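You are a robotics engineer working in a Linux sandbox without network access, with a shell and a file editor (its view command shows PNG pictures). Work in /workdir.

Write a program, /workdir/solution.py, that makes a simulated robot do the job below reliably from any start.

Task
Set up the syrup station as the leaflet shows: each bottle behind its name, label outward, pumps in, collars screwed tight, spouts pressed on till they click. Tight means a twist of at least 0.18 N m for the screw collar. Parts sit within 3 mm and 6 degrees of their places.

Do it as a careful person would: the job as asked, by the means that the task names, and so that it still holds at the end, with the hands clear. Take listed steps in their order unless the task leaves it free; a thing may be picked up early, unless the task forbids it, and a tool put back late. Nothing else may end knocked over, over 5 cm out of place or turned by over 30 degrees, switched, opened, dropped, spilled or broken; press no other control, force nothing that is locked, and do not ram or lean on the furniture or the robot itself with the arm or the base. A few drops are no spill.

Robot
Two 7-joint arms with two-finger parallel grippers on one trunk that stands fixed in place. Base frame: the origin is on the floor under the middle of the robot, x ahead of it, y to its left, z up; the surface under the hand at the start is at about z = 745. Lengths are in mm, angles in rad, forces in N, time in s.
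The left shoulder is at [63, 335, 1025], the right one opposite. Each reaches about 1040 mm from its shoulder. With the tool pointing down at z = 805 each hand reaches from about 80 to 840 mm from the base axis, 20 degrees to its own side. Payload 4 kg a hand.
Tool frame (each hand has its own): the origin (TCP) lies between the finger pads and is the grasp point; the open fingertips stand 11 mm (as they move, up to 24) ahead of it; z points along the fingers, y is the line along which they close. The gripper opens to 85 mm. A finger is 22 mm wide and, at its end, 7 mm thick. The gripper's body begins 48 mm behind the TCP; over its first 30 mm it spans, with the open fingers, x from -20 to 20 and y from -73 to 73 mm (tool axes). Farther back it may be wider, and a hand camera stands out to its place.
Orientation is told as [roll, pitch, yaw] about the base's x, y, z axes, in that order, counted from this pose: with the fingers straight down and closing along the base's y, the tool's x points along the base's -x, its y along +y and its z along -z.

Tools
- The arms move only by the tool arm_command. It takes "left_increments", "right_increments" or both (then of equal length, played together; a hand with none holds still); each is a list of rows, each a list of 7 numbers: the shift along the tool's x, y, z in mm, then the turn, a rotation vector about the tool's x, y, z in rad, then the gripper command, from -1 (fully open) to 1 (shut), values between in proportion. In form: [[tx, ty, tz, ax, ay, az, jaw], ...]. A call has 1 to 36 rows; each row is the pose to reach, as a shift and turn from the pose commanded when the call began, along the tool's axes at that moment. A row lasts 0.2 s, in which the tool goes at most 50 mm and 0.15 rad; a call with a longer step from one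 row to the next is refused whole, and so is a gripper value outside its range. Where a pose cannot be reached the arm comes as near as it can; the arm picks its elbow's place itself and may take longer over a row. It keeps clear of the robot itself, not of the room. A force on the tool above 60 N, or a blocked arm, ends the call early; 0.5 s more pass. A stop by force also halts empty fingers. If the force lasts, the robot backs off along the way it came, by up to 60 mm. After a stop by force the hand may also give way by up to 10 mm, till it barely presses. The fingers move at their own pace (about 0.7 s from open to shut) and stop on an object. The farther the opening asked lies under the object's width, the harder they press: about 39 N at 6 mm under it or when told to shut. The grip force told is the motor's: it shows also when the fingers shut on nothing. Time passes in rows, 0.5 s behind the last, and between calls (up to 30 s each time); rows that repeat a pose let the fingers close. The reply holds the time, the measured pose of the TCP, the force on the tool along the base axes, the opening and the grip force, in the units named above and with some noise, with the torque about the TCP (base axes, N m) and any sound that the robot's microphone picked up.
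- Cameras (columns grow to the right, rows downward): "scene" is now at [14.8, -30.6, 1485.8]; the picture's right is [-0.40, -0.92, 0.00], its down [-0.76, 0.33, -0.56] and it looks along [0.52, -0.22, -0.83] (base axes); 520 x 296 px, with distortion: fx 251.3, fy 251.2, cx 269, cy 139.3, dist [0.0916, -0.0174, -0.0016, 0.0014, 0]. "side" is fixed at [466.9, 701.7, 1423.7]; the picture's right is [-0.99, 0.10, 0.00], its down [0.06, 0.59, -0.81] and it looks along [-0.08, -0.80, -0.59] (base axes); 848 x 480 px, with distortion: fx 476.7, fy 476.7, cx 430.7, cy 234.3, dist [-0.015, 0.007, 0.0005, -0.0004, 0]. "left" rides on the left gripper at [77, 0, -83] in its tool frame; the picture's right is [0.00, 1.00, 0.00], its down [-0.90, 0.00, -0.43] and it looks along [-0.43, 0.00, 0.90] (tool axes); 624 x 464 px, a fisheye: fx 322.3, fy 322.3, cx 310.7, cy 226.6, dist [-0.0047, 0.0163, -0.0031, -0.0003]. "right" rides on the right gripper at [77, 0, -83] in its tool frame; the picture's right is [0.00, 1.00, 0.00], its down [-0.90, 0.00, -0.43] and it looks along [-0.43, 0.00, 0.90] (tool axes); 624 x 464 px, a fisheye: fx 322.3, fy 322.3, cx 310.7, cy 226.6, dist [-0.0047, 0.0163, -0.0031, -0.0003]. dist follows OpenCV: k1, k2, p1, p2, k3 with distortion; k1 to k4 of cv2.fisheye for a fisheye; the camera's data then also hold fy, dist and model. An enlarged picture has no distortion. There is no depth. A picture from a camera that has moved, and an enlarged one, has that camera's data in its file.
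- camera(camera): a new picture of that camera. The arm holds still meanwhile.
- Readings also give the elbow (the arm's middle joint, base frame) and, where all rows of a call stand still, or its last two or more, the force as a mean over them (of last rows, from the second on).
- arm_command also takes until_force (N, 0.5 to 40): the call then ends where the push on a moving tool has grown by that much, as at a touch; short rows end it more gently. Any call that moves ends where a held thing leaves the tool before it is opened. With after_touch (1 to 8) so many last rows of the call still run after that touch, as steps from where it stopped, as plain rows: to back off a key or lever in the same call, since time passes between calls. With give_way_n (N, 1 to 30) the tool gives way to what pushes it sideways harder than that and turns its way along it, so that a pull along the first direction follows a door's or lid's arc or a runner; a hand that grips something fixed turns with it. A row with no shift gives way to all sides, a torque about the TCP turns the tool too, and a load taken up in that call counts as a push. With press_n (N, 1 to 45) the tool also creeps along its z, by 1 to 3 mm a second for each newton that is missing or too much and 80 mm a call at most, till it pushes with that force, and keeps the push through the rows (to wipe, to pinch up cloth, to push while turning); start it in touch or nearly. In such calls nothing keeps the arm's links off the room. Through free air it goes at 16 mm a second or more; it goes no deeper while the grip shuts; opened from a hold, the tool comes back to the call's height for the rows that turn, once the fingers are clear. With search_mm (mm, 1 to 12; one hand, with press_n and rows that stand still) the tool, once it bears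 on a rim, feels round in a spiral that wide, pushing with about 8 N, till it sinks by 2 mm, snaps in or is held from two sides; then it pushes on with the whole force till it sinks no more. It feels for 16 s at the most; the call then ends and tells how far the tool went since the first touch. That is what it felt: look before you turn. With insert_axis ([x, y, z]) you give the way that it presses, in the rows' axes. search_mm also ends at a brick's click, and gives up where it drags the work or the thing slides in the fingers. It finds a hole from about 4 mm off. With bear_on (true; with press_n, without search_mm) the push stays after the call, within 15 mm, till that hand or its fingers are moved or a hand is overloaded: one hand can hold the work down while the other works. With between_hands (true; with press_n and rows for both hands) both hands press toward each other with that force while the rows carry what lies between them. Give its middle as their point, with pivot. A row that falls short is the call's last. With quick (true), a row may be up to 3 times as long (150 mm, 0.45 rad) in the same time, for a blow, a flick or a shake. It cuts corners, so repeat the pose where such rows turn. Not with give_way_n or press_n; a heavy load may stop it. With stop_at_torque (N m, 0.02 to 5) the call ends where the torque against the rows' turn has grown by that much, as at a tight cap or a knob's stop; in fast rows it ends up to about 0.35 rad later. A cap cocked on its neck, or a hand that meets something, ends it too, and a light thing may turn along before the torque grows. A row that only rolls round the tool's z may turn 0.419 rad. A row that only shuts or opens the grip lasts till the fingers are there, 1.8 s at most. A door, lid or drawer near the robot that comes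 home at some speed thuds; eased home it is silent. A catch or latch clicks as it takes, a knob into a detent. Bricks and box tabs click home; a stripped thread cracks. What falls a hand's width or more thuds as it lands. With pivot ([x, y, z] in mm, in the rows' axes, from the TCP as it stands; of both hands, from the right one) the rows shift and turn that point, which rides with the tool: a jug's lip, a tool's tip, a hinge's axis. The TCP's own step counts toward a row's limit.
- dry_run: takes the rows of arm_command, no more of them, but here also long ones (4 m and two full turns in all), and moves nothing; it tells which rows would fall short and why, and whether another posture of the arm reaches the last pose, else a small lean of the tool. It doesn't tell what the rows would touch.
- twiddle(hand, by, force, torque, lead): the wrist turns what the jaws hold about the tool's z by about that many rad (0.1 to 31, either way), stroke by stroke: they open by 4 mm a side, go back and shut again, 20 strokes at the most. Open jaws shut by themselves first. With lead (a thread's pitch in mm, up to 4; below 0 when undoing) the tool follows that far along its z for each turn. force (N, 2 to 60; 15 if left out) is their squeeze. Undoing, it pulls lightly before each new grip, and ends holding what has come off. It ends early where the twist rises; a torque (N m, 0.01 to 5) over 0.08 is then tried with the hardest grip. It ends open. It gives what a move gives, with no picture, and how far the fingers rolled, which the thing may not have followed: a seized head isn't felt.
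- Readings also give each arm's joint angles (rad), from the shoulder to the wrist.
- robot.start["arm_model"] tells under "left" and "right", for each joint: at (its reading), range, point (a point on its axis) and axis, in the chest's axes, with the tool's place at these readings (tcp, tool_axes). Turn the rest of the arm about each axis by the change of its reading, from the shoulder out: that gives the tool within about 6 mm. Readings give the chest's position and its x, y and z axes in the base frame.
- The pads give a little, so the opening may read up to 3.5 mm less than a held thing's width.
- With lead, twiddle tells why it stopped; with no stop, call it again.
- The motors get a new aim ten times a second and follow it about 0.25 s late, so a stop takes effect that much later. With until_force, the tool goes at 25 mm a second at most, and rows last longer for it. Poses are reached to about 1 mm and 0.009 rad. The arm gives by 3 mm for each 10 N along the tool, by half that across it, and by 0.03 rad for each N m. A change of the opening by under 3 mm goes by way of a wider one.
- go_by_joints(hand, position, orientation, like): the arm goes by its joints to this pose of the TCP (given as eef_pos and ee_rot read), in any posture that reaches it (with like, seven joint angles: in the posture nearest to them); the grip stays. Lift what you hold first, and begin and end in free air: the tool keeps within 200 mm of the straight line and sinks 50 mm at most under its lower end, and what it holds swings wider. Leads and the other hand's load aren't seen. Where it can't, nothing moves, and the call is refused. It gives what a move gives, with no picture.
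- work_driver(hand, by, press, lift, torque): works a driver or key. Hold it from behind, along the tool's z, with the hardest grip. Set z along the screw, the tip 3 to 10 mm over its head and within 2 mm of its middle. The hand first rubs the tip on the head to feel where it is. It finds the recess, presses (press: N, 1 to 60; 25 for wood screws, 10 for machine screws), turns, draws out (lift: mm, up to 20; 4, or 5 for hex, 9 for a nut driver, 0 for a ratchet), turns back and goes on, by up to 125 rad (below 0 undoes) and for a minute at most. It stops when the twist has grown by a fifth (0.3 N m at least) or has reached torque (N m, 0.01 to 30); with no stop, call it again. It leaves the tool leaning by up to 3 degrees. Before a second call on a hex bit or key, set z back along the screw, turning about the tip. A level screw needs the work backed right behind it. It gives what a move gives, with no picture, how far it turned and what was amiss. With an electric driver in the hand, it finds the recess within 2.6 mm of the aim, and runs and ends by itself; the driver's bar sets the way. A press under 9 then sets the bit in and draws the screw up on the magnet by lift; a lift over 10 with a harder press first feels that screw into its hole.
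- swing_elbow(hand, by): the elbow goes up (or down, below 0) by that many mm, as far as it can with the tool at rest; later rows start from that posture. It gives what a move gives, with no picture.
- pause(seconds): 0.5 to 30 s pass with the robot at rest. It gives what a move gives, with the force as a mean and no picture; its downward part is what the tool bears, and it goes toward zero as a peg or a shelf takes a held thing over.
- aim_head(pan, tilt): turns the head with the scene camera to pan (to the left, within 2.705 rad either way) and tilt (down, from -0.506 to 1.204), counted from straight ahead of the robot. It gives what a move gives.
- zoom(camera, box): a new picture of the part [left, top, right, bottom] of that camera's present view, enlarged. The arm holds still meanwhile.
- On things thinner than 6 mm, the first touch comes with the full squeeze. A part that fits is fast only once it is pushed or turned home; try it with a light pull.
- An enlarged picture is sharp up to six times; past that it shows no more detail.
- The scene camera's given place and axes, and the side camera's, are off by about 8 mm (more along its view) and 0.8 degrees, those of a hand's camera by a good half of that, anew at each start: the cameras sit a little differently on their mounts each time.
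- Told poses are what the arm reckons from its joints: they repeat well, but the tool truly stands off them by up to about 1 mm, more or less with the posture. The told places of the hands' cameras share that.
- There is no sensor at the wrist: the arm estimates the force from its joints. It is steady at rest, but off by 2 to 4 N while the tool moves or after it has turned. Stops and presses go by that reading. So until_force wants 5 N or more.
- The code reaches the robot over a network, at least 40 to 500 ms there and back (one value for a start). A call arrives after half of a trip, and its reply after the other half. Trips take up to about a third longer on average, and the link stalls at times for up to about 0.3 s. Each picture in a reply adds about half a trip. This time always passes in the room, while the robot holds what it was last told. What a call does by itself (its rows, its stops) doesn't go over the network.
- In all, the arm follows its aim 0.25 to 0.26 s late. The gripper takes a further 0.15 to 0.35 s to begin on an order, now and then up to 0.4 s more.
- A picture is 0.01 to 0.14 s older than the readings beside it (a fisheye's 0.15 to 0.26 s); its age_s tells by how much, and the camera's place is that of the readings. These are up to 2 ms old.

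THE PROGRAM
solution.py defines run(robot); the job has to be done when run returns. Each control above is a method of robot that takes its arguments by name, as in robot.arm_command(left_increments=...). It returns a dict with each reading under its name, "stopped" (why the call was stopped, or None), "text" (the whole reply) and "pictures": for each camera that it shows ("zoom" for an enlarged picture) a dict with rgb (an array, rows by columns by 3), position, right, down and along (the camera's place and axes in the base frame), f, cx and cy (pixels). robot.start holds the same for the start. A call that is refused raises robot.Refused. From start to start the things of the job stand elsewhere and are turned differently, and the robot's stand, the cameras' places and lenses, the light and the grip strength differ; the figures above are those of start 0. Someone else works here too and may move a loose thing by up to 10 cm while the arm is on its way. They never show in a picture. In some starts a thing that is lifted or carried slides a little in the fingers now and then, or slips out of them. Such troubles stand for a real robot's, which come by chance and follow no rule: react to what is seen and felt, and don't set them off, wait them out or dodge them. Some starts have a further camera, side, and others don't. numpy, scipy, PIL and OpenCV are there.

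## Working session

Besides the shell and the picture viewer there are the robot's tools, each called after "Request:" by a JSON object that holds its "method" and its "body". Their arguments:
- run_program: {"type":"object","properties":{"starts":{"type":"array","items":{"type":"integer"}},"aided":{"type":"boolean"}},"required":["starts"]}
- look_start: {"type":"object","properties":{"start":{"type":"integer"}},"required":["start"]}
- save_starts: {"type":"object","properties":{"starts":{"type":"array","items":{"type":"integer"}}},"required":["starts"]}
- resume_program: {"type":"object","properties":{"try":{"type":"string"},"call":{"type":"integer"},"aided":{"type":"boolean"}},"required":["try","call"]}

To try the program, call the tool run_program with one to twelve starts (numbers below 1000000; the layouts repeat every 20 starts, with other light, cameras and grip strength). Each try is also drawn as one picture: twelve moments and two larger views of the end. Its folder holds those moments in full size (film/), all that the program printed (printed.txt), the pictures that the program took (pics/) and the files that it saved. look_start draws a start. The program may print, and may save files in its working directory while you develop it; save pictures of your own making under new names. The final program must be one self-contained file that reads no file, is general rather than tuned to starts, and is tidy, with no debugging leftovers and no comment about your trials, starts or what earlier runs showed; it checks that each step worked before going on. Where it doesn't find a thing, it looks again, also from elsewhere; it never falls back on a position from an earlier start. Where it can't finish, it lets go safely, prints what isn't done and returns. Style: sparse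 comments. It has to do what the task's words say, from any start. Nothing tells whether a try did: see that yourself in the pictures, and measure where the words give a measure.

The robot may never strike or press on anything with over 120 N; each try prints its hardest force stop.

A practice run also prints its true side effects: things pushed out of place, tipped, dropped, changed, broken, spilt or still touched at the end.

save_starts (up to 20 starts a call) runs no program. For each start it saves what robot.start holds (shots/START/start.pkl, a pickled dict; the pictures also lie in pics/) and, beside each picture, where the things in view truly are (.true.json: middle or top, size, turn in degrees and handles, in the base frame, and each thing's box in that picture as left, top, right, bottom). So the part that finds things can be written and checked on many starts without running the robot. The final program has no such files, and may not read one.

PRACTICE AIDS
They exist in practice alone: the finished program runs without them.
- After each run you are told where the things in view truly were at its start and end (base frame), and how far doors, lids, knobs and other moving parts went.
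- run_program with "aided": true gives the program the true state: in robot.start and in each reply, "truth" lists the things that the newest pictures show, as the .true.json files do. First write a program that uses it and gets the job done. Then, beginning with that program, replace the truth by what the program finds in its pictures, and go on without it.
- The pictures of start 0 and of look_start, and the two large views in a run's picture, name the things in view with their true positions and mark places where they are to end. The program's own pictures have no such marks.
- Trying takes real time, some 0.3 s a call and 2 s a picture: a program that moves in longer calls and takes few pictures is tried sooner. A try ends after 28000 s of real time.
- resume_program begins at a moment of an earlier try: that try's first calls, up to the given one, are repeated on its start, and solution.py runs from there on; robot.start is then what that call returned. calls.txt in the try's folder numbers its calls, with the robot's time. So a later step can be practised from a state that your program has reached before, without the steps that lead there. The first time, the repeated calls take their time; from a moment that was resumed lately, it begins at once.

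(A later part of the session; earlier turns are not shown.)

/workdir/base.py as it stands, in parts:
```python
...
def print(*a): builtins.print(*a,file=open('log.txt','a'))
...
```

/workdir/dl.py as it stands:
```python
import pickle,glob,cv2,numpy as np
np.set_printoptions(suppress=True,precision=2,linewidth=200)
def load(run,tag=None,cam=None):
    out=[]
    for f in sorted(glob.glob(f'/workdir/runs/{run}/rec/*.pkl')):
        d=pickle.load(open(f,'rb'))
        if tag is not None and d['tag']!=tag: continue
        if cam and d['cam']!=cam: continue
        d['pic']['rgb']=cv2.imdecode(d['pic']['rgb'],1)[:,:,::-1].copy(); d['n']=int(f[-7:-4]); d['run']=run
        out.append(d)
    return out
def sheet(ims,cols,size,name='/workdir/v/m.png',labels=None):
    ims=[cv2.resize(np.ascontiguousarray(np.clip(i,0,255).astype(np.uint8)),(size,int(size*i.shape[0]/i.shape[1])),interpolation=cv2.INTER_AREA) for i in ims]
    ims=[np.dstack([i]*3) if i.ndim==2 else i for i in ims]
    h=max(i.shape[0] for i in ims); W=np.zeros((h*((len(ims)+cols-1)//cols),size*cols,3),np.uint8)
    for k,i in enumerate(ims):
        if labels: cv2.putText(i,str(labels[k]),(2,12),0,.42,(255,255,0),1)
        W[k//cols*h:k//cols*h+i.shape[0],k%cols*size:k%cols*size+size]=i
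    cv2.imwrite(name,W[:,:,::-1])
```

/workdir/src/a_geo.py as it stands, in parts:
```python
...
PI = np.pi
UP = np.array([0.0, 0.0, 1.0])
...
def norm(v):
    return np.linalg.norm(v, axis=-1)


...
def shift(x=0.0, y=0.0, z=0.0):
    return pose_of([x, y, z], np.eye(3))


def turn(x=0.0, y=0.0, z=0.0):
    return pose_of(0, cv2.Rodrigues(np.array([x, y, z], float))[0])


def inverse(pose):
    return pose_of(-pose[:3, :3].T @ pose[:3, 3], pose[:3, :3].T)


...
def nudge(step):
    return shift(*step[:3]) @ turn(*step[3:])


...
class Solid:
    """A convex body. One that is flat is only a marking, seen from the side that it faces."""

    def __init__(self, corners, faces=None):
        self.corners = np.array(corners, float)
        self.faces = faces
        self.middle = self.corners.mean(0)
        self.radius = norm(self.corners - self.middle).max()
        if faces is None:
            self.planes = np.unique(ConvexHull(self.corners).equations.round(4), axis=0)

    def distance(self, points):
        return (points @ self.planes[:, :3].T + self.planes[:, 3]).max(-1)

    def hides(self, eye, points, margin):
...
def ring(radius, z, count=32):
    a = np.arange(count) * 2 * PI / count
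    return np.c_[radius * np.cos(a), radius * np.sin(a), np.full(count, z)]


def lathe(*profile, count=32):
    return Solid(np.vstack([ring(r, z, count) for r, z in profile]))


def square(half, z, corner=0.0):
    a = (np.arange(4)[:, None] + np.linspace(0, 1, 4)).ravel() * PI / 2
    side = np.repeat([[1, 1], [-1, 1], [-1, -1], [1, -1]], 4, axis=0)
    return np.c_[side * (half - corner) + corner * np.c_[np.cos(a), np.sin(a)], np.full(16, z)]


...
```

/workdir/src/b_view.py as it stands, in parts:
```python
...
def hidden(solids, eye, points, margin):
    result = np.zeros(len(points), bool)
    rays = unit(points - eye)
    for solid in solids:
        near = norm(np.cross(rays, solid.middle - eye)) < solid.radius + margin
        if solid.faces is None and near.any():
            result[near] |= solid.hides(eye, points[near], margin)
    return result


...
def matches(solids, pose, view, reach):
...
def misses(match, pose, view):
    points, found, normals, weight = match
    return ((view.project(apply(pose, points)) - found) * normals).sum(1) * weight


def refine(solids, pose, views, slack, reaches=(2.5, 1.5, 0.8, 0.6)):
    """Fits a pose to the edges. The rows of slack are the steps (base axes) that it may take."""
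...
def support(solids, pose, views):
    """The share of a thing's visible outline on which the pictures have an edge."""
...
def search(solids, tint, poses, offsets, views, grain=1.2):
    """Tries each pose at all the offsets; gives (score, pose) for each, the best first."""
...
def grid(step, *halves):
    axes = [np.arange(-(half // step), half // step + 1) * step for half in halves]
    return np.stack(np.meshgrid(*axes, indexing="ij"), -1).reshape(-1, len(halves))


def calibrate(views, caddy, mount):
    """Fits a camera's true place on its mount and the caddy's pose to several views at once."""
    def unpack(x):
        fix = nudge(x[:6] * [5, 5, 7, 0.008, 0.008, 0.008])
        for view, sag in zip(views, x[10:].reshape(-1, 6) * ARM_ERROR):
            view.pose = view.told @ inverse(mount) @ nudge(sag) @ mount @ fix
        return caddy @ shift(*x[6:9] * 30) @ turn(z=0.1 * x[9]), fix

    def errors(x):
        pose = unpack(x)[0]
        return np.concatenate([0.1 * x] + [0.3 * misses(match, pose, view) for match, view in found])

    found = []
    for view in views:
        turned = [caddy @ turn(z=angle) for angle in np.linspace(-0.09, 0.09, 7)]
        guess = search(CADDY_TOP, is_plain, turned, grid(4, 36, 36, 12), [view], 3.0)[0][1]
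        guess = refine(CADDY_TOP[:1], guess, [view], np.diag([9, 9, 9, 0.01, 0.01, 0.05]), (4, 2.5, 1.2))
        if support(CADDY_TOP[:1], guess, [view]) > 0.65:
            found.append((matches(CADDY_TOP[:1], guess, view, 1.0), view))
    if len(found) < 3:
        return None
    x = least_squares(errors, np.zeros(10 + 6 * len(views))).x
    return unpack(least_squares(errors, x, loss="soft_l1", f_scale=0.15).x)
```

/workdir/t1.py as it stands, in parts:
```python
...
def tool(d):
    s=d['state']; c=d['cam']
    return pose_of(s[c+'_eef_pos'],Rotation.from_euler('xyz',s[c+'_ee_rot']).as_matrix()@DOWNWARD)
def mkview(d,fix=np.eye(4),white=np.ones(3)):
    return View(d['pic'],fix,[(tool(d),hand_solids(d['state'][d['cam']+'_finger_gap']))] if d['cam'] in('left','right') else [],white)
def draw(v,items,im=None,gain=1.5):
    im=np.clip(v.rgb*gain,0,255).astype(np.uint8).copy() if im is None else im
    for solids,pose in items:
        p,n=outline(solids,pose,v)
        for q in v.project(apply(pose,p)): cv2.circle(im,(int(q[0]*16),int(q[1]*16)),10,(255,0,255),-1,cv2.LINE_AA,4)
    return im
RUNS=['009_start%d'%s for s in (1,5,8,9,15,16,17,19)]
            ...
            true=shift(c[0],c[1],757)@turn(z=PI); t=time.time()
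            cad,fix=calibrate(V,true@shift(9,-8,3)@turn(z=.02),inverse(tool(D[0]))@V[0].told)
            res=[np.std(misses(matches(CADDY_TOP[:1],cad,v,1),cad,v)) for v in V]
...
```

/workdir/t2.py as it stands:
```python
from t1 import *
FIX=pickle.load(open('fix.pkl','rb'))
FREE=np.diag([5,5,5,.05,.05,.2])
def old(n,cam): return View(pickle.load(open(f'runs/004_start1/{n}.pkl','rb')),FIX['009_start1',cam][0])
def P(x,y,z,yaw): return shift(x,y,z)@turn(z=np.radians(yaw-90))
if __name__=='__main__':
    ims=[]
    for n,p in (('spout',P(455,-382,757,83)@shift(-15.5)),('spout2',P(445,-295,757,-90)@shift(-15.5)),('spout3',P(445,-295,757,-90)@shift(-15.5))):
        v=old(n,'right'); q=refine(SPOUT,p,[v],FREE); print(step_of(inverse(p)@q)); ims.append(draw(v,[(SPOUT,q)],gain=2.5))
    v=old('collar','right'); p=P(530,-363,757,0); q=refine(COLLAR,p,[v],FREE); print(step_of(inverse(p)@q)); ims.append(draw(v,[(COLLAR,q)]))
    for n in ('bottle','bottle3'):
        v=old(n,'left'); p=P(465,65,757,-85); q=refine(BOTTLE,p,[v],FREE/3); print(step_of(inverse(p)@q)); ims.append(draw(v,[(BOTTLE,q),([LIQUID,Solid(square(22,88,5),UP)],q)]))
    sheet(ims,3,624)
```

```bash
cd /workdir && sed -n '/^def run/,$p' solution.py; cat runs/009_start1/calls.log | cut -c1-200 | head -70; cat shots/0/*.true.json | head -60; ls shots/0 shots/0/pics
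```

```text
def run(robot):
    tap=Tap(robot); link=Link(tap)
    T=robot.start['truth']; th=lambda n:[t for t in T if n in t['name']]
    cad=np.array(th('caddy')[0]['centre'])+[0,0,18]
    L,R=Arm(link,'left'),Arm(link,'right')
    def go(A,goal):
        a,b=A.yaws(A.aim,goal); l0,l1=yaw_and_lean(A.aim)[1],yaw_and_lean(goal)[1]
        p0,p1=A.aim[:3,3].copy(),goal[:3,3].copy(); p0[2]=max(p0[2],965); p1[2]=max(p1[2],965)
        log(A.side,'go',goal[:3,3],a,b,A.posture(goal))
        try: A.move(*[tool_pose(p0+(p1-p0)*t,a+(b-a)*t,l0+(l1-l0)*t) for t in np.linspace(0,1,12)],goal,settle=1)
        except Setback as e: log(e)
        log('   ',A.reading('joint angles'),A.reading('elbow')); A.raise_elbow()
    def ball(c,r): return np.array(c)+r*np.vstack([np.eye(3),-np.eye(3)])
    def park(A): go(A,tool_pose([330,400*A.outward,1050],1.4))
    def calib(A):
        br=heading(cad-A.shoulder); side=np.array([np.sin(br),-np.cos(br)])
        for i,(u,l,d) in enumerate([(0.8,0.5,300),(2.4,0.0,260),(4.0,0.25,260)]):
            for extra in np.arange(0,.6,.05):
                g=A.viewpoint(cad,d,br+u,side*(l+extra))
                if A.strain(g)<1: break
            go(A,g); tap.tag='cal'; A.look(cad+np.array([[x,y,0] for x in(-55,55) for y in(-135,135)]))
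    park(R); calib(L)
    bs=np.array([t['centre'] for t in th('bottle')]); bc=bs.mean(0); br=heading(bc-L.shoulder)
    for u in (4.0,0.85):
        g=tool_pose([bc[0],bc[1],985],br+u)@shift(80); go(L,g); tap.tag='bottles'; L.look(np.vstack([ball(b,75) for b in bs])); tap.tag='bottlesraw'; L.look()
    t=th('bottle')[int(cad[0]+cad[1])%3]
    go(L,tool_pose([*t['centre'][:2],935],np.radians((t['yaw']-30)%90+30))); tap.tag='bottle'; L.look(ball(t['centre'],70))
    park(L)
    v=View(robot.start['pictures']['scene']); tap.tag='scene'; link.call('zoom',camera='scene',box=v.box_around(cad+np.array([[x,y,z] for x in(-220,140) for y in(-380,380) for z in(-40,100)])))
    calib(R)
    c=cad+[-50,-240,-25]
    go(R,R.viewpoint(c,340,PI)); tap.tag='survey'; R.look(ball(c,170)); tap.tag='surveyraw'; R.look()
    for n,z,yaw,r in (('spout',850,PI,50),('collar',850,2.0,40),('syrup pump',975,1.57,45)):
        t=th(n)[1]; p=np.array(t['centre']); p[2]=t['foot_top_z'][1]-(20 if 'pump' in n else 10)
        go(R,tool_pose([*p[:2],z],yaw)); tap.tag=n; R.look(ball(p,r))
1 camera l t 0.0 {'camera': 'left'} 
2 camera r t 0.0 {'camera': 'right'} 
3 arm_command r t 3.7  p [329.7, -399.9, 1050.1] r [0.0, -0.001, 1.398] F [-1.8, -1.8, -0.7] Tz 0.06 gap 85.1 0.2 el [27.0, -376.9, 1442.0] q7 -1.646 
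4 arm_command l t 5.8  p [516.3, -55.4, 983.6] r [-0.372, -0.339, 0.134] F [1.0, -0.4, -1.1] Tz 0.16 gap 85.1 0.0 el [208.1, 235.2, 1407.0] q7 2.32 
5 zoom l t 5.8 {'camera': 'left', 'box': [183, 81, 474, 225]} ['1.84 times; it has an f, cx and cy of its own']
6 arm_command l t 9.6  p [572.1, -99.4, 963.7] r [0.004, 0.0, 1.667] F [0.8, -0.9, -5.9] Tz 0.19 gap 85.1 0.1 el [324.1, 91.1, 1249.1] q7 0.843 
7 zoom l t 9.6 {'camera': 'left', 'box': [240, 0, 397, 289]} ['1.80 times; it has an f, cx and cy of its own']
8 arm_command l t 13.3  p [518.7, -100.5, 955.2] r [0.192, 0.161, -2.995] F [0.4, -3.8, -9.8] Tz 0.22 gap 85.1 0.0 el [196.0, 93.0, 1345.0] q7 -0.569 
9 zoom l t 13.3 {'camera': 'left', 'box': [141, 67, 457, 223]} ['1.64 times; it has an f, cx and cy of its own']
10 arm_command l t 16.1  p [595.5, 127.7, 984.8] r [0.002, 0.005, -2.767] F [0.0, -4.0, -8.1] Tz 0.2 gap 85.1 0.0 el [284.0, 158.8, 1337.9] q7 -0.457 
11 zoom l t 16.1 {'camera': 'left', 'box': [168, 120, 445, 377]} ['1.94 times; it has an f, cx and cy of its own']
12 camera l t 16.1 {'camera': 'left'} 
13 arm_command l t 22.3  p [446.7, 68.1, 985.3] r [-0.002, 0.0, 0.372] F [-0.6, -0.9, -2.1] Tz 0.18 gap 85.1 0.1 el [211.1, 242.9, 1408.0] q7 2.155 
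14 zoom l t 22.3 {'camera': 'left', 'box': [191, 113, 442, 373]} ['2.13 times; it has an f, cx and cy of its own']
15 camera l t 22.3 {'camera': 'left'} 
16 arm_command l t 24.7  p [499.0, 156.1, 934.7] r [0.002, 0.002, 0.592] F [0.2, -1.8, -2.6] Tz 0.12 gap 85.1 0.1 el [244.0, 258.0, 1396.2] q7 2.192 
17 zoom l t 24.7 {'camera': 'left', 'box': [218, 115, 390, 277]} ['3.39 times; it has an f, cx and cy of its own']
18 arm_command l t 27.9  p [328.5, 400.2, 1049.9] r [-0.002, 0.003, 1.402] F [0.0, -1.9, -5.7] Tz 0.11 gap 85.1 0.1 el [32.1, 337.9, 1445.2] q7 1.976 
19 zoom r t 27.9 {'camera': 'scene', 'box': [133, 115, 343, 257]} ['2.14 times; it has an f, cx and cy of its own']
20 arm_command r t 30.8  p [486.4, -148.7, 983.8] r [-0.372, -0.34, 1.255] F [-2.5, -0.4, 0.4] Tz -0.11 gap 85.1 0.1 el [104.0, -274.0, 1439.9] q7 -2.075 
21 zoom r t 30.8 {'camera': 'right', 'box': [197, 0, 404, 251]} ['1.99 times; it has an f, cx and cy of its own']
22 arm_command r t 34.5  p [550.6, -116.3, 964.2] r [0.0, -0.003, 2.785] F [-5.6, -1.8, -1.9] Tz 0.12 gap 85.1 0.0 el [266.9, -208.1, 1370.9] q7 -0.644 
23 zoom r t 34.5 {'camera': 'right', 'box': [142, 33, 476, 253]} ['1.47 times; it has an f, cx and cy of its own']
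24 arm_command r t 38.3  p [527.2, -164.8, 956.0] r [0.192, 0.164, -1.878] F [-3.4, -1.3, -0.7] Tz 0.03 gap 85.1 0.1 el [208.0, -301.3, 1416.9] q7 0.867 
25 zoom r t 38.3 {'camera': 'right', 'box': [190, 0, 409, 310]} ['1.65 times; it has an f, cx and cy of its own']
26 arm_command r t 41.6  p [515.8, -365.1, 1018.3] r [0.004, 0.004, -3.138] F [-4.8, -1.2, -1.8] Tz 0.08 gap 85.1 0.1 el [214.9, -322.9, 1416.2] q7 0.161 
27 zoom r t 41.6 {'camera': 'right', 'box': [158, 0, 459, 283]} ['1.57 times; it has an f, cx and cy of its own']
28 camera r t 41.6 {'camera': 'right'} 
29 arm_command r t 44.2  p [454.6, -382.2, 850.3] r [0.004, 0.0, 3.138] F [-4.5, -1.1, 0.6] Tz 0.06 gap 85.1 0.0 el [255.1, -333.1, 1398.0] q7 0.26 
30 zoom r t 44.2 {'camera': 'right', 'box': [222, 134, 396, 294]} ['3.40 times; it has an f, cx and cy of its own']
31 arm_command r t 48.4  p [529.4, -362.3, 850.2] r [0.003, -0.005, 2.0] F [-3.6, -1.1, -1.8] Tz 0.02 gap 85.1 0.0 el [305.1, -287.0, 1364.1] q7 -0.791 
32 zoom r t 48.4 {'camera': 'right', 'box': [244, 157, 369, 272]} ['4.85 times; it has an f, cx and cy of its own']
33 arm_command r t 50.9  p [625.5, -375.4, 975.5] r [0.003, 0.002, 1.571] F [-3.3, -0.8, -0.6] Tz 0.08 gap 85.1 0.0 el [331.1, -286.1, 1343.9] q7 -1.258 
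34 zoom r t 50.9 {'camera': 'right', 'box': [227, 150, 393, 300]} ['3.60 times; it has an f, cx and cy of its own']
shots/0:
pics
start.pkl

shots/0/pics:
000_left.json
000_left.png
000_left.true.json
000_right.json
000_right.png
000_right.true.json
000_scene.json
000_scene.png
000_scene.true.json
000_side.json
000_side.png
000_side.true.jsoncat: 'shots/0/*.true.json': No such file or directory
```

View /workdir/start0/pics/000_side.png

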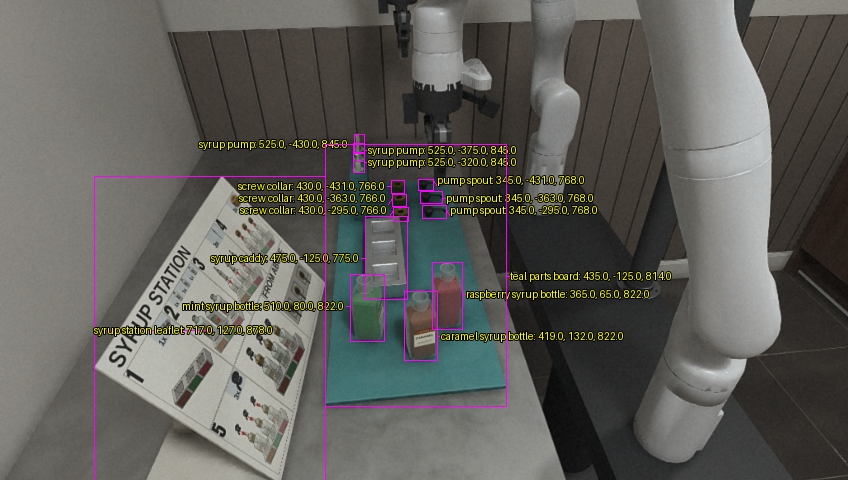

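```bash
cd /workdir && cat > t3.py <<'E'
from t1 import *
ims=[];lab=[]
for r in RUNS[:4]:
    for tag in ('bottles','bottle','survey'):
        for d in load(r,tag): ims.append(d['pic']['rgb']*1.4); lab.append(r+tag)
sheet(ims,4,400,labels=lab)
E
python t3.py; cat shots/0/pics/000_scene.true.json | python -c "import json,sys; [print(t) for t in json.load(sys.stdin)]" | cut -c1-260
```

```text
time_s
things
```

View /workdir/v/m.png

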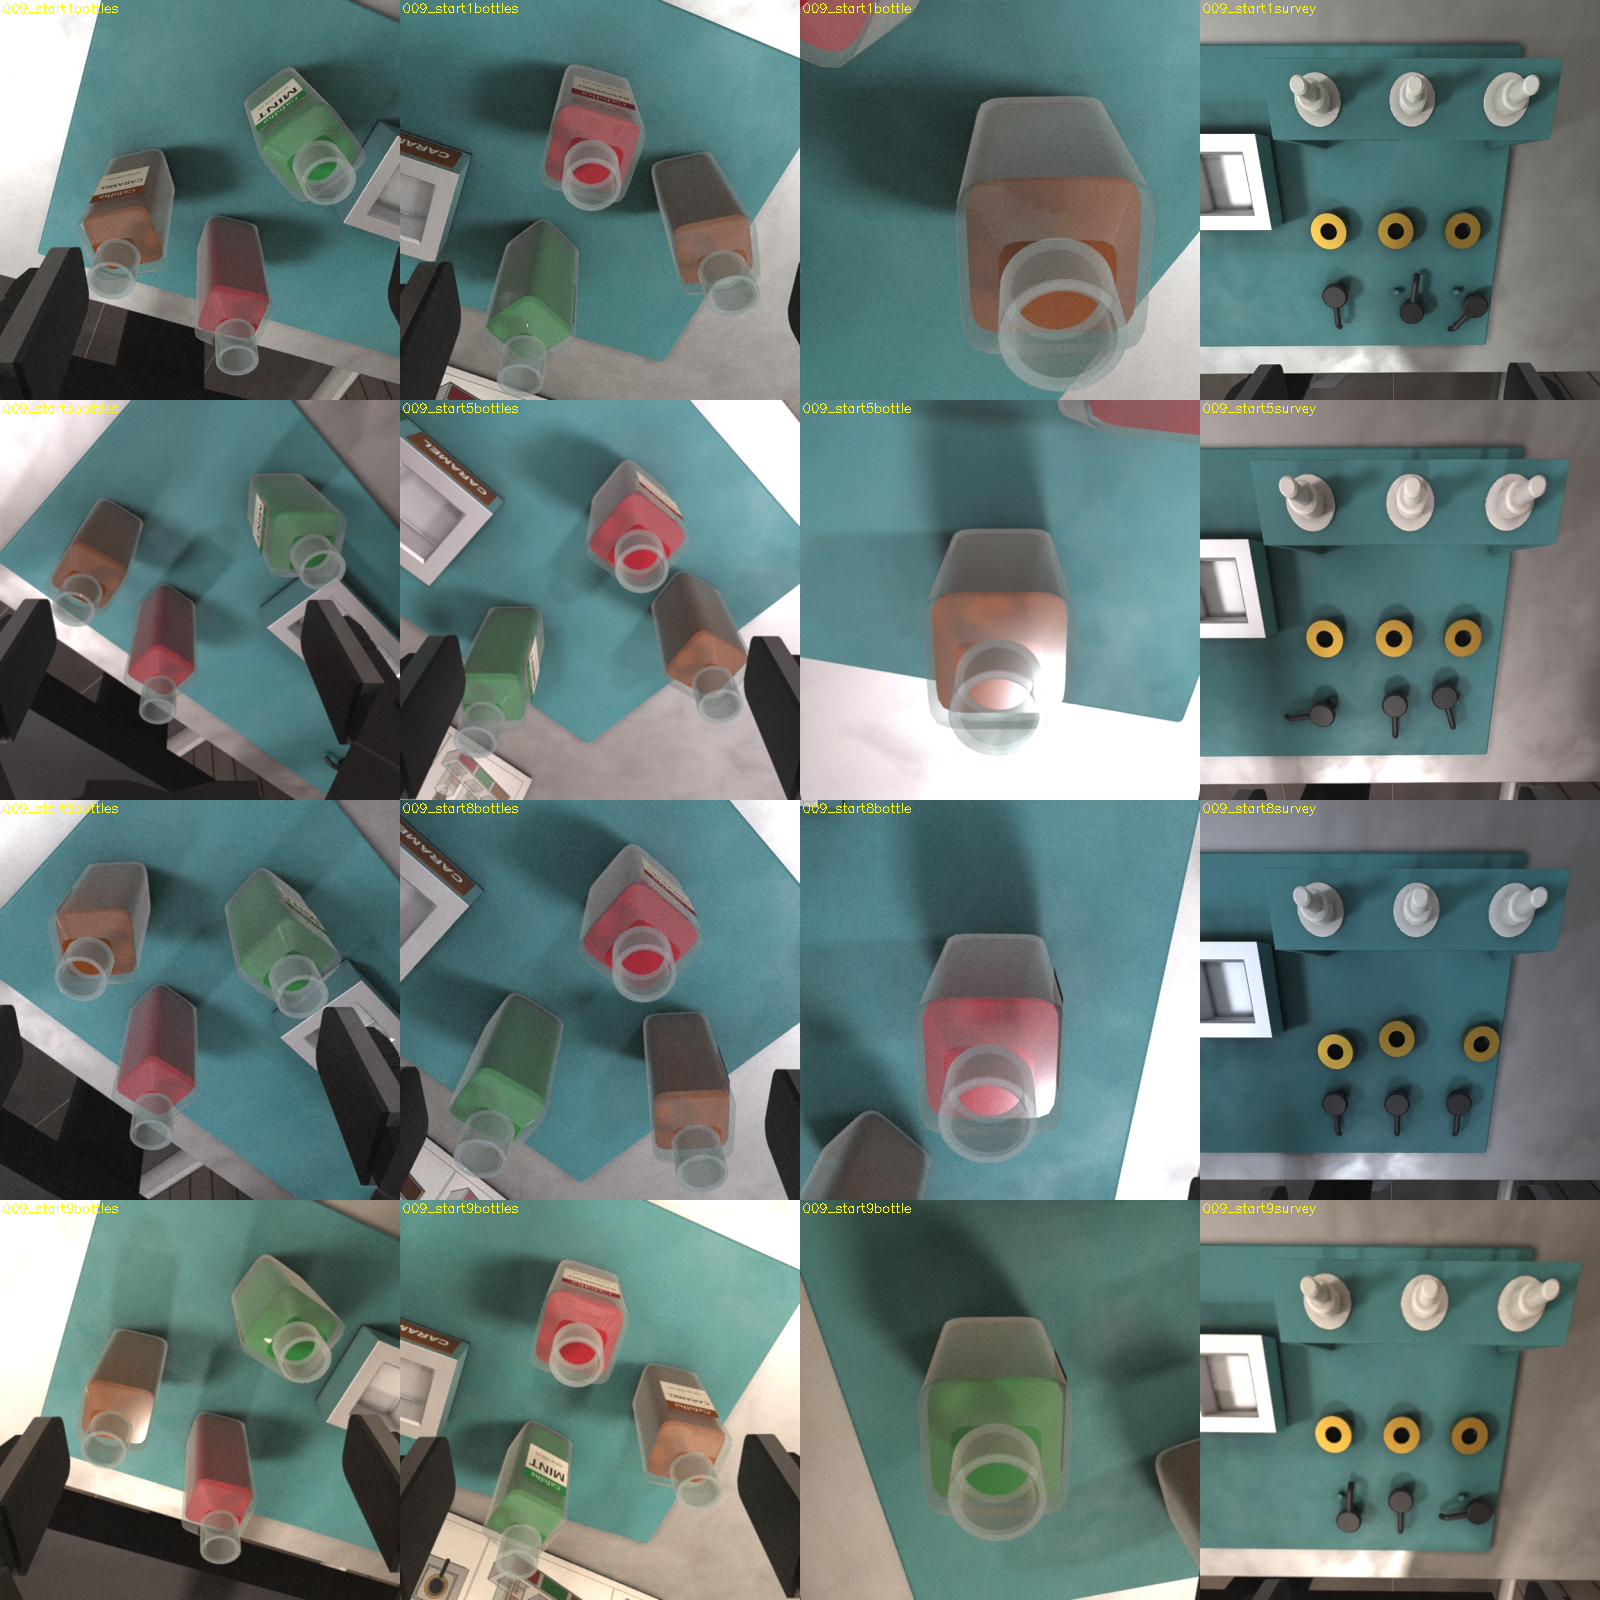

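```bash
cd /workdir && python - <<'E'
import re
s=open('src/b_view.py').read()
i=s.index('def calibrate')
s=s[:i]+'''def spot_caddy(view, caddy):
    """The caddy's pose as one view alone has it, or None."""
    turned = [caddy @ shift(z=z) @ turn(z=angle) for angle in np.linspace(-0.09, 0.09, 7) for z in (-9, 0, 9)]
    fits = [refine(CADDY_TOP[:1], pose, [view], np.diag([9, 9, 9, 0.01, 0.01, 0.05]), (4, 2.5, 1.2, 0.8))
            for _, pose in search(CADDY_TOP, is_plain, turned, grid(3, 39, 39, 0), [view], 2.5)[:5]]
    best = max(fits, key=lambda pose: support(CADDY_TOP, pose, [view]))
    return best if support(CADDY_TOP[:1], best, [view]) > 0.65 else None


def calibrate(sightings, caddy, mount, height_slack):
    """Fits a camera's true place on its mount and the caddy's pose to several views at once."""
    def unpack(x):
        fix = nudge(x[:6] * [5, 5, 7, 0.008, 0.008, 0.008])
        for (_, view), sag in zip(sightings, x[10:].reshape(-1, 6) * ARM_ERROR):
            view.pose = view.told @ inverse(mount) @ nudge(sag) @ mount @ fix
        return caddy @ shift(*x[6:9] * [30, 30, height_slack]) @ turn(z=0.1 * x[9]), fix

    def errors(x):
        pose = unpack(x)[0]
        return np.concatenate([0.1 * x] + [0.3 * misses(match, pose, view) for match, view in sightings])

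    x = least_squares(errors, np.zeros(10 + 6 * len(sightings))).x
    return unpack(least_squares(errors, x, loss="soft_l1", f_scale=0.15).x)
'''
open('src/b_view.py','w').write(s)
s=open('t1.py').read()
s=s.replace("cad,fix=calibrate(V,true@shift(9,-8,3)@turn(z=.02),inverse(tool(D[0]))@V[0].told)","g=true@shift(9,-8,0)@turn(z=.02); S=[(matches(CADDY_TOP[:1],spot_caddy(v,g),v,1.0),v) for v in V]; cad,fix=calibrate(S,g,inverse(tool(D[0]))@V[0].told,.2)")
open('t1.py','w').write(s)
E
python t1.py
cat > t3.py <<'E'
from t2 import *
ims=[];lab=[]
for r in RUNS[:6]:
    for d in load(r,'scene'): ims.append(d['pic']['rgb']*1.3); lab.append(r)
sheet(ims,3,520,labels=lab)
E
python t3.py
```

```text
009_start1 l [ 0.7  -1.34 -0.    0.06] [-7.8  -0.04  6.13  0.04 -0.09  0.34] [0.07 0.08 0.07] [0.98 0.97 0.98] [1.02 1.   0.99] 1.1
009_start1 r [-0.77 -1.23  0.01  0.1 ] [ 2.4   4.21 -7.4  -0.33  0.33  0.36] [0.06 0.09 0.08] [0.98 0.98 0.98] [1.   1.01 1.  ] 1.1
009_start5 l [-0.91 -1.84 -0.    0.43] [ 2.41  2.46 -4.21  0.02 -0.06 -0.47] [0.08 0.07 0.12] [0.98 0.98 0.98] [1.04 0.98 0.98] 1.1
009_start5 r [ 0.37 -0.04  0.01  0.08] [ 3.48 -0.07  5.61  0.37  0.06  0.46] [0.06 0.08 0.07] [0.97 0.98 0.98] [1.03 0.98 0.99] 1.3
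009_start8 l [-0.09 -0.44  0.    0.13] [ 4.93  0.95 -2.18  0.35 -0.18 -0.46] [0.07 0.07 0.08] [0.98 0.98 0.98] [1.01 0.98 1.01] 1.2
009_start8 r [ 0.63 -0.3   0.01  0.02] [-1.79 -2.19 -3.95  0.13  0.37  0.1 ] [0.06 0.09 0.07] [0.97 0.98 0.98] [0.96 0.99 1.06] 1.2
009_start9 l [ 0.39 -0.15  0.    0.13] [-0.64  5.47 -4.59 -0.07  0.07  0.31] [0.08 0.06 0.07] [0.98 0.98 0.98] [1.09 1.   0.92] 1.3
009_start9 r [ 0.97 -0.6  -0.   -0.37] [-2.26 -0.2  -1.28 -0.2  -0.22 -0.1 ] [0.08 0.07 0.08] [0.97 0.98 0.98] [1.07 1.   0.93] 1.3
009_start15 l [ 0.96 -0.1   0.01 -0.46] [ 0.68  2.2  -4.43  0.25 -0.41  0.09] [0.06 0.09 0.07] [0.98 0.98 0.98] [0.98 0.98 1.04] 1.2
009_start15 r [ 1.14 -1.12 -0.02 -0.03] [-1.88  4.61 -7.75 -0.87 -0.07  0.03] [0.07 0.07 0.07] [0.97 0.98 0.98] [1.   0.98 1.01] 1.1
009_start16 l [ 0.93  0.65  0.01 -0.36] [ 1.45  2.16 -2.02  0.11  0.25 -0.09] [0.07 0.08 0.07] [0.98 0.98 0.98] [1.05 1.   0.94] 1.0
009_start16 r [ 0.05 -0.5   0.   -0.13] [ 0.5  -1.13 -3.88 -0.05  0.43  0.22] [0.06 0.08 0.07] [0.97 0.98 0.98] [1.06 1.   0.94] 1.0
009_start17 l [ 0.46 -0.86  0.01  0.03] [-2.1  -0.24 -2.36  0.39 -0.64 -0.12] [0.07 0.08 0.08] [0.98 0.98 0.98] [1.   0.98 1.02] 1.0
009_start17 r [-0.23 -1.26  0.02  0.26] [-0.62  0.84 -5.41  0.04 -0.17 -0.1 ] [0.06 0.09 0.08] [0.97 0.98 0.98] [1.02 0.99 0.98] 1.2
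009_start19 l [-0.36 -1.29 -0.01  0.12] [ 3.9   3.92 -2.76  0.53  0.05 -0.37] [0.07 0.07 0.07] [0.98 0.98 0.98] [1.   0.98 1.02] 1.0
009_start19 r [ 0.33 -0.32 -0.01 -0.35] [-1.46  2.51 -1.32 -0.18 -0.02  0.21] [0.07 0.08 0.08] [0.98 0.98 0.98] [1.04 0.98 0.98] 1.1
```

View /workdir/v/m.png

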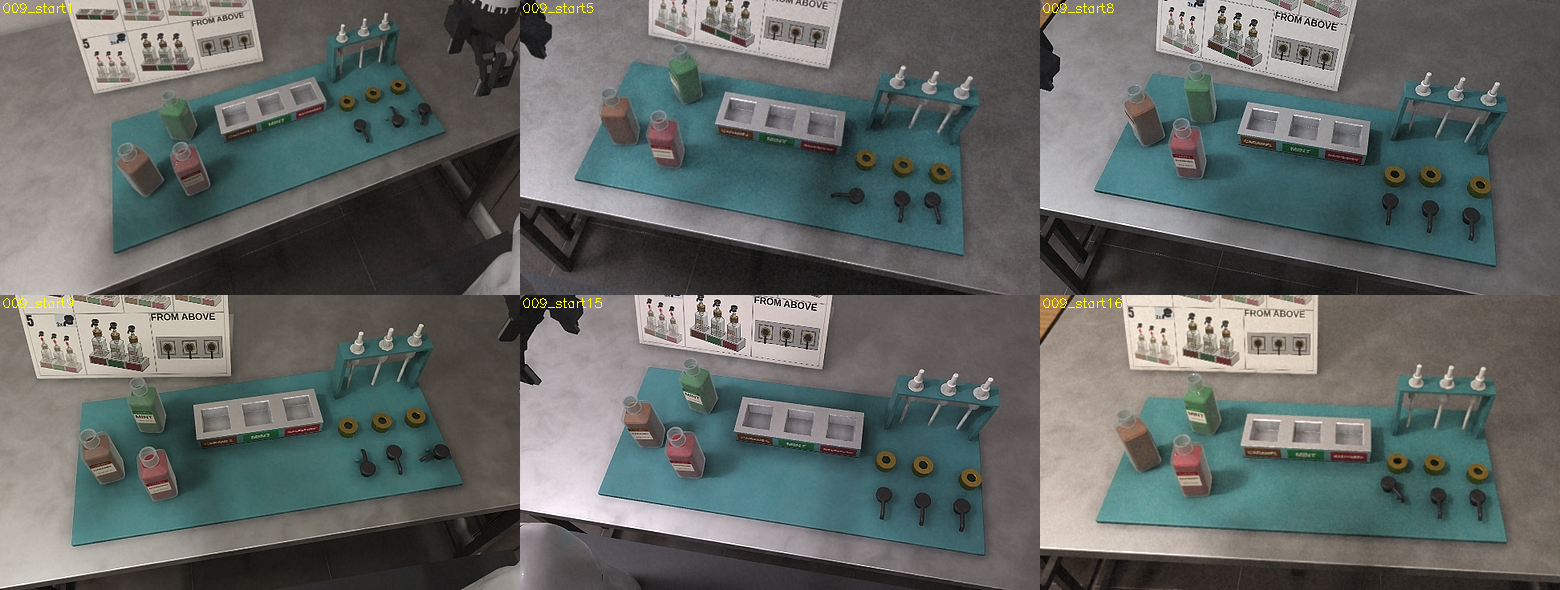

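```bash
cd /workdir && cat > t4.py <<'E'
from t1 import *
ALL=[]
for r in RUNS:
    for cam in ('left','right'):
        D=load(r,'cal',cam); V=[mkview(d) for d in D]
        c=[t for t in D[0]['truth'] if 'caddy' in t['name']][0]['centre']
        true=shift(c[0],c[1],757)@turn(z=PI)
        S=[(matches(CADDY_TOP[:1],spot_caddy(v,true),v,1.0),v) for v in V]
        mount=inverse(tool(D[0]))@V[0].told
        f0=[v.focal.copy() for v in V]
        def errors(x):
            fix = nudge(x[:6] * [5, 5, 7, 0.008, 0.008, 0.008])
            for v, sag,f in zip(V, x[13:].reshape(-1, 6) * ARM_ERROR,f0):
                v.pose = v.told @ inverse(mount) @ nudge(sag) @ mount @ fix; v.focal=f*(1+x[12]*FS)
            pose=true@shift(*x[6:9]*[30,30,.2])@turn(z=.1*x[9])
            out=[.1*x]
            for (p,a,b,c),v in S: out.append(.3*misses((p*[1+x[10]/40,1+x[11]/120,1],a,b,c),pose,v))
            return np.concatenate(out)
        FS=1e-5; s=least_squares(errors,np.zeros(31),loss='soft_l1',f_scale=.15); x=s.x
        FS=.01; s2=least_squares(errors,np.zeros(31),loss='soft_l1',f_scale=.15); y=s2.x
        print(r,cam[0],x[:3]*[5,5,7],x[10:12],round(s.cost,3),'|',y[:3]*[5,5,7],y[10:13],round(s2.cost,3), D[0]['pic']['f'])
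        ALL.append(np.r_[x[:3]*[5,5,7],x[10:12]])
print(np.mean(ALL,0))
E
python t4.py
```

```text
009_start1 l [-8.27 -0.1   6.05] [-0.03  0.08] 0.266 | [-8.04 -0.04  6.73] [ 0.    0.15 -0.35] 0.257 592.5
009_start1 r [ 2.86  4.32 -7.75] [0.01 0.22] 0.348 | [ 2.77  4.25 -8.49] [0.01 0.21 0.31] 0.339 642.5
009_start5 l [ 2.9   2.76 -3.87] [ 0.   -0.15] 0.473 | [ 3.58  3.1  -1.96] [ 0.12  0.13 -1.  ] 0.414 593.3
009_start5 r [4.09 0.35 5.27] [0.02 0.23] 0.266 | [3.93 0.27 4.41] [0.02 0.23 0.36] 0.254 648.1
009_start8 l [ 4.96  1.1  -2.7 ] [0.08 0.23] 0.38 | [ 5.42  1.34 -1.28] [ 0.15  0.42 -0.72] 0.351 590.3
009_start8 r [-1.07 -1.89 -4.12] [-0.01  0.18] 0.282 | [-1.26 -1.97 -5.12] [-0.02  0.16  0.42] 0.266 647.2
009_start9 l [-0.52  5.48 -4.52] [ 0.   -0.04] 0.299 | [-0.42  5.52 -4.2 ] [ 0.02 -0.01 -0.16] 0.297 601.8
009_start9 r [-2.45 -0.2  -1.59] [0.07 0.11] 0.33 | [-2.72 -0.32 -3.17] [0.06 0.06 0.7 ] 0.282 646.0
009_start15 l [ 0.17  1.99 -4.22] [-0.07 -0.06] 0.321 | [ 0.67  2.17 -2.84] [-0.    0.13 -0.73] 0.288 590.6
009_start15 r [-1.8   4.64 -7.41] [-0.06 -0.14] 0.332 | [-2.1   4.52 -8.8 ] [-0.05 -0.13  0.56] 0.301 653.9
009_start16 l [ 1.39  2.15 -2.2 ] [0.01 0.1 ] 0.304 | [ 1.74  2.31 -1.23] [ 0.07  0.25 -0.52] 0.287 586.8
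009_start16 r [ 0.86 -0.93 -4.04] [-0.    0.12] 0.272 | [ 0.7  -1.03 -5.16] [-0.01  0.11  0.47] 0.253 647.5
009_start17 l [-2.47 -0.23 -2.75] [0.03 0.2 ] 0.314 | [-1.99 -0.06 -1.45] [ 0.1   0.38 -0.69] 0.284 588.1
009_start17 r [ 0.17  1.15 -5.42] [-0.05  0.12] 0.3 | [ 0.03  1.09 -6.3 ] [-0.05  0.11  0.36] 0.288 649.9
009_start19 l [ 3.78  3.92 -3.03] [0.03 0.13] 0.311 | [ 4.16  4.09 -1.77] [ 0.08  0.26 -0.62] 0.285 590.1
009_start19 r [-1.55  2.64 -1.85] [0.09 0.22] 0.372 | [-1.69  2.53 -3.05] [0.08 0.18 0.54] 0.344 643.0
[ 0.19  1.7  -2.76  0.01  0.1 ]
```

```bash
cd /workdir && python - <<'E'
s=open('src/a_geo.py').read()
s=s.replace('''    """A convex body. One that is flat is only a marking, seen from the side that it faces."""

    def __init__(self, corners, faces=None):
        self.corners = np.array(corners, float)
        self.faces = faces
''','''    """A convex body. One that is flat is only a marking, seen from the side that it faces."""

    def __init__(self, corners, faces=None, clear=False):
        self.corners = np.array(corners, float)
        self.faces, self.opaque = faces, faces is None and not clear
''')
s=s.replace('''def lathe(*profile, count=32):
    return Solid(np.vstack([ring(r, z, count) for r, z in profile]))''','''def lathe(*profile, count=32, clear=False):
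    return Solid(np.vstack([ring(r, z, count) for r, z in profile]), clear=clear)''')
open('src/a_geo.py','w').write(s)
s=open('src/b_view.py').read()
s=s.replace("if solid.faces is None and near.any():","if solid.opaque and near.any():")
open('src/b_view.py','w').write(s)
E
cat >> t2.py <<'E'
def truepose(t):
    n=t['name']; c=t['centre']; p=P(c[0],c[1],c[2],t['yaw'])
    return p@(shift(-15.5,0,-11) if 'spout' in n else shift(z=-9) if 'collar' in n else shift(z=-65) if 'bottle' in n else shift(z=38))
def view_of(d):
    f,w,c=FIX[d['run'],d['cam']]; return mkview(d,f,w)
def target(d,name):
    return min((truepose(t) for t in d['truth'] if name in t['name']),key=lambda p:norm((p-tool(d))[:2,3]))
E
cat > t3.py <<'E'
from t2 import *
B=[Solid(np.vstack([square(24, 0, 6), square(24, 96, 6), square(14, 110, 6)]),clear=True), lathe((14, 110), (14, 130),clear=True),Solid(square(22,88,5),UP),Solid(ring(14,130),UP),Solid(ring(11,130),UP)]
ims=[]
for r in RUNS[:3]:
    d=load(r,'bottle')[0]; v=view_of(d); ims.append(draw(v,[(B,target(d,'bottle'))]))
for r in RUNS[:3]:
    d=load(r,'syrup pump')[0]; v=view_of(d); ims.append(draw(v,[(PUMP[:3],target(d,'syrup pump'))],gain=1.1))
sheet(ims,3,560)
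E
python t3.py
```

```text
(no output)
```

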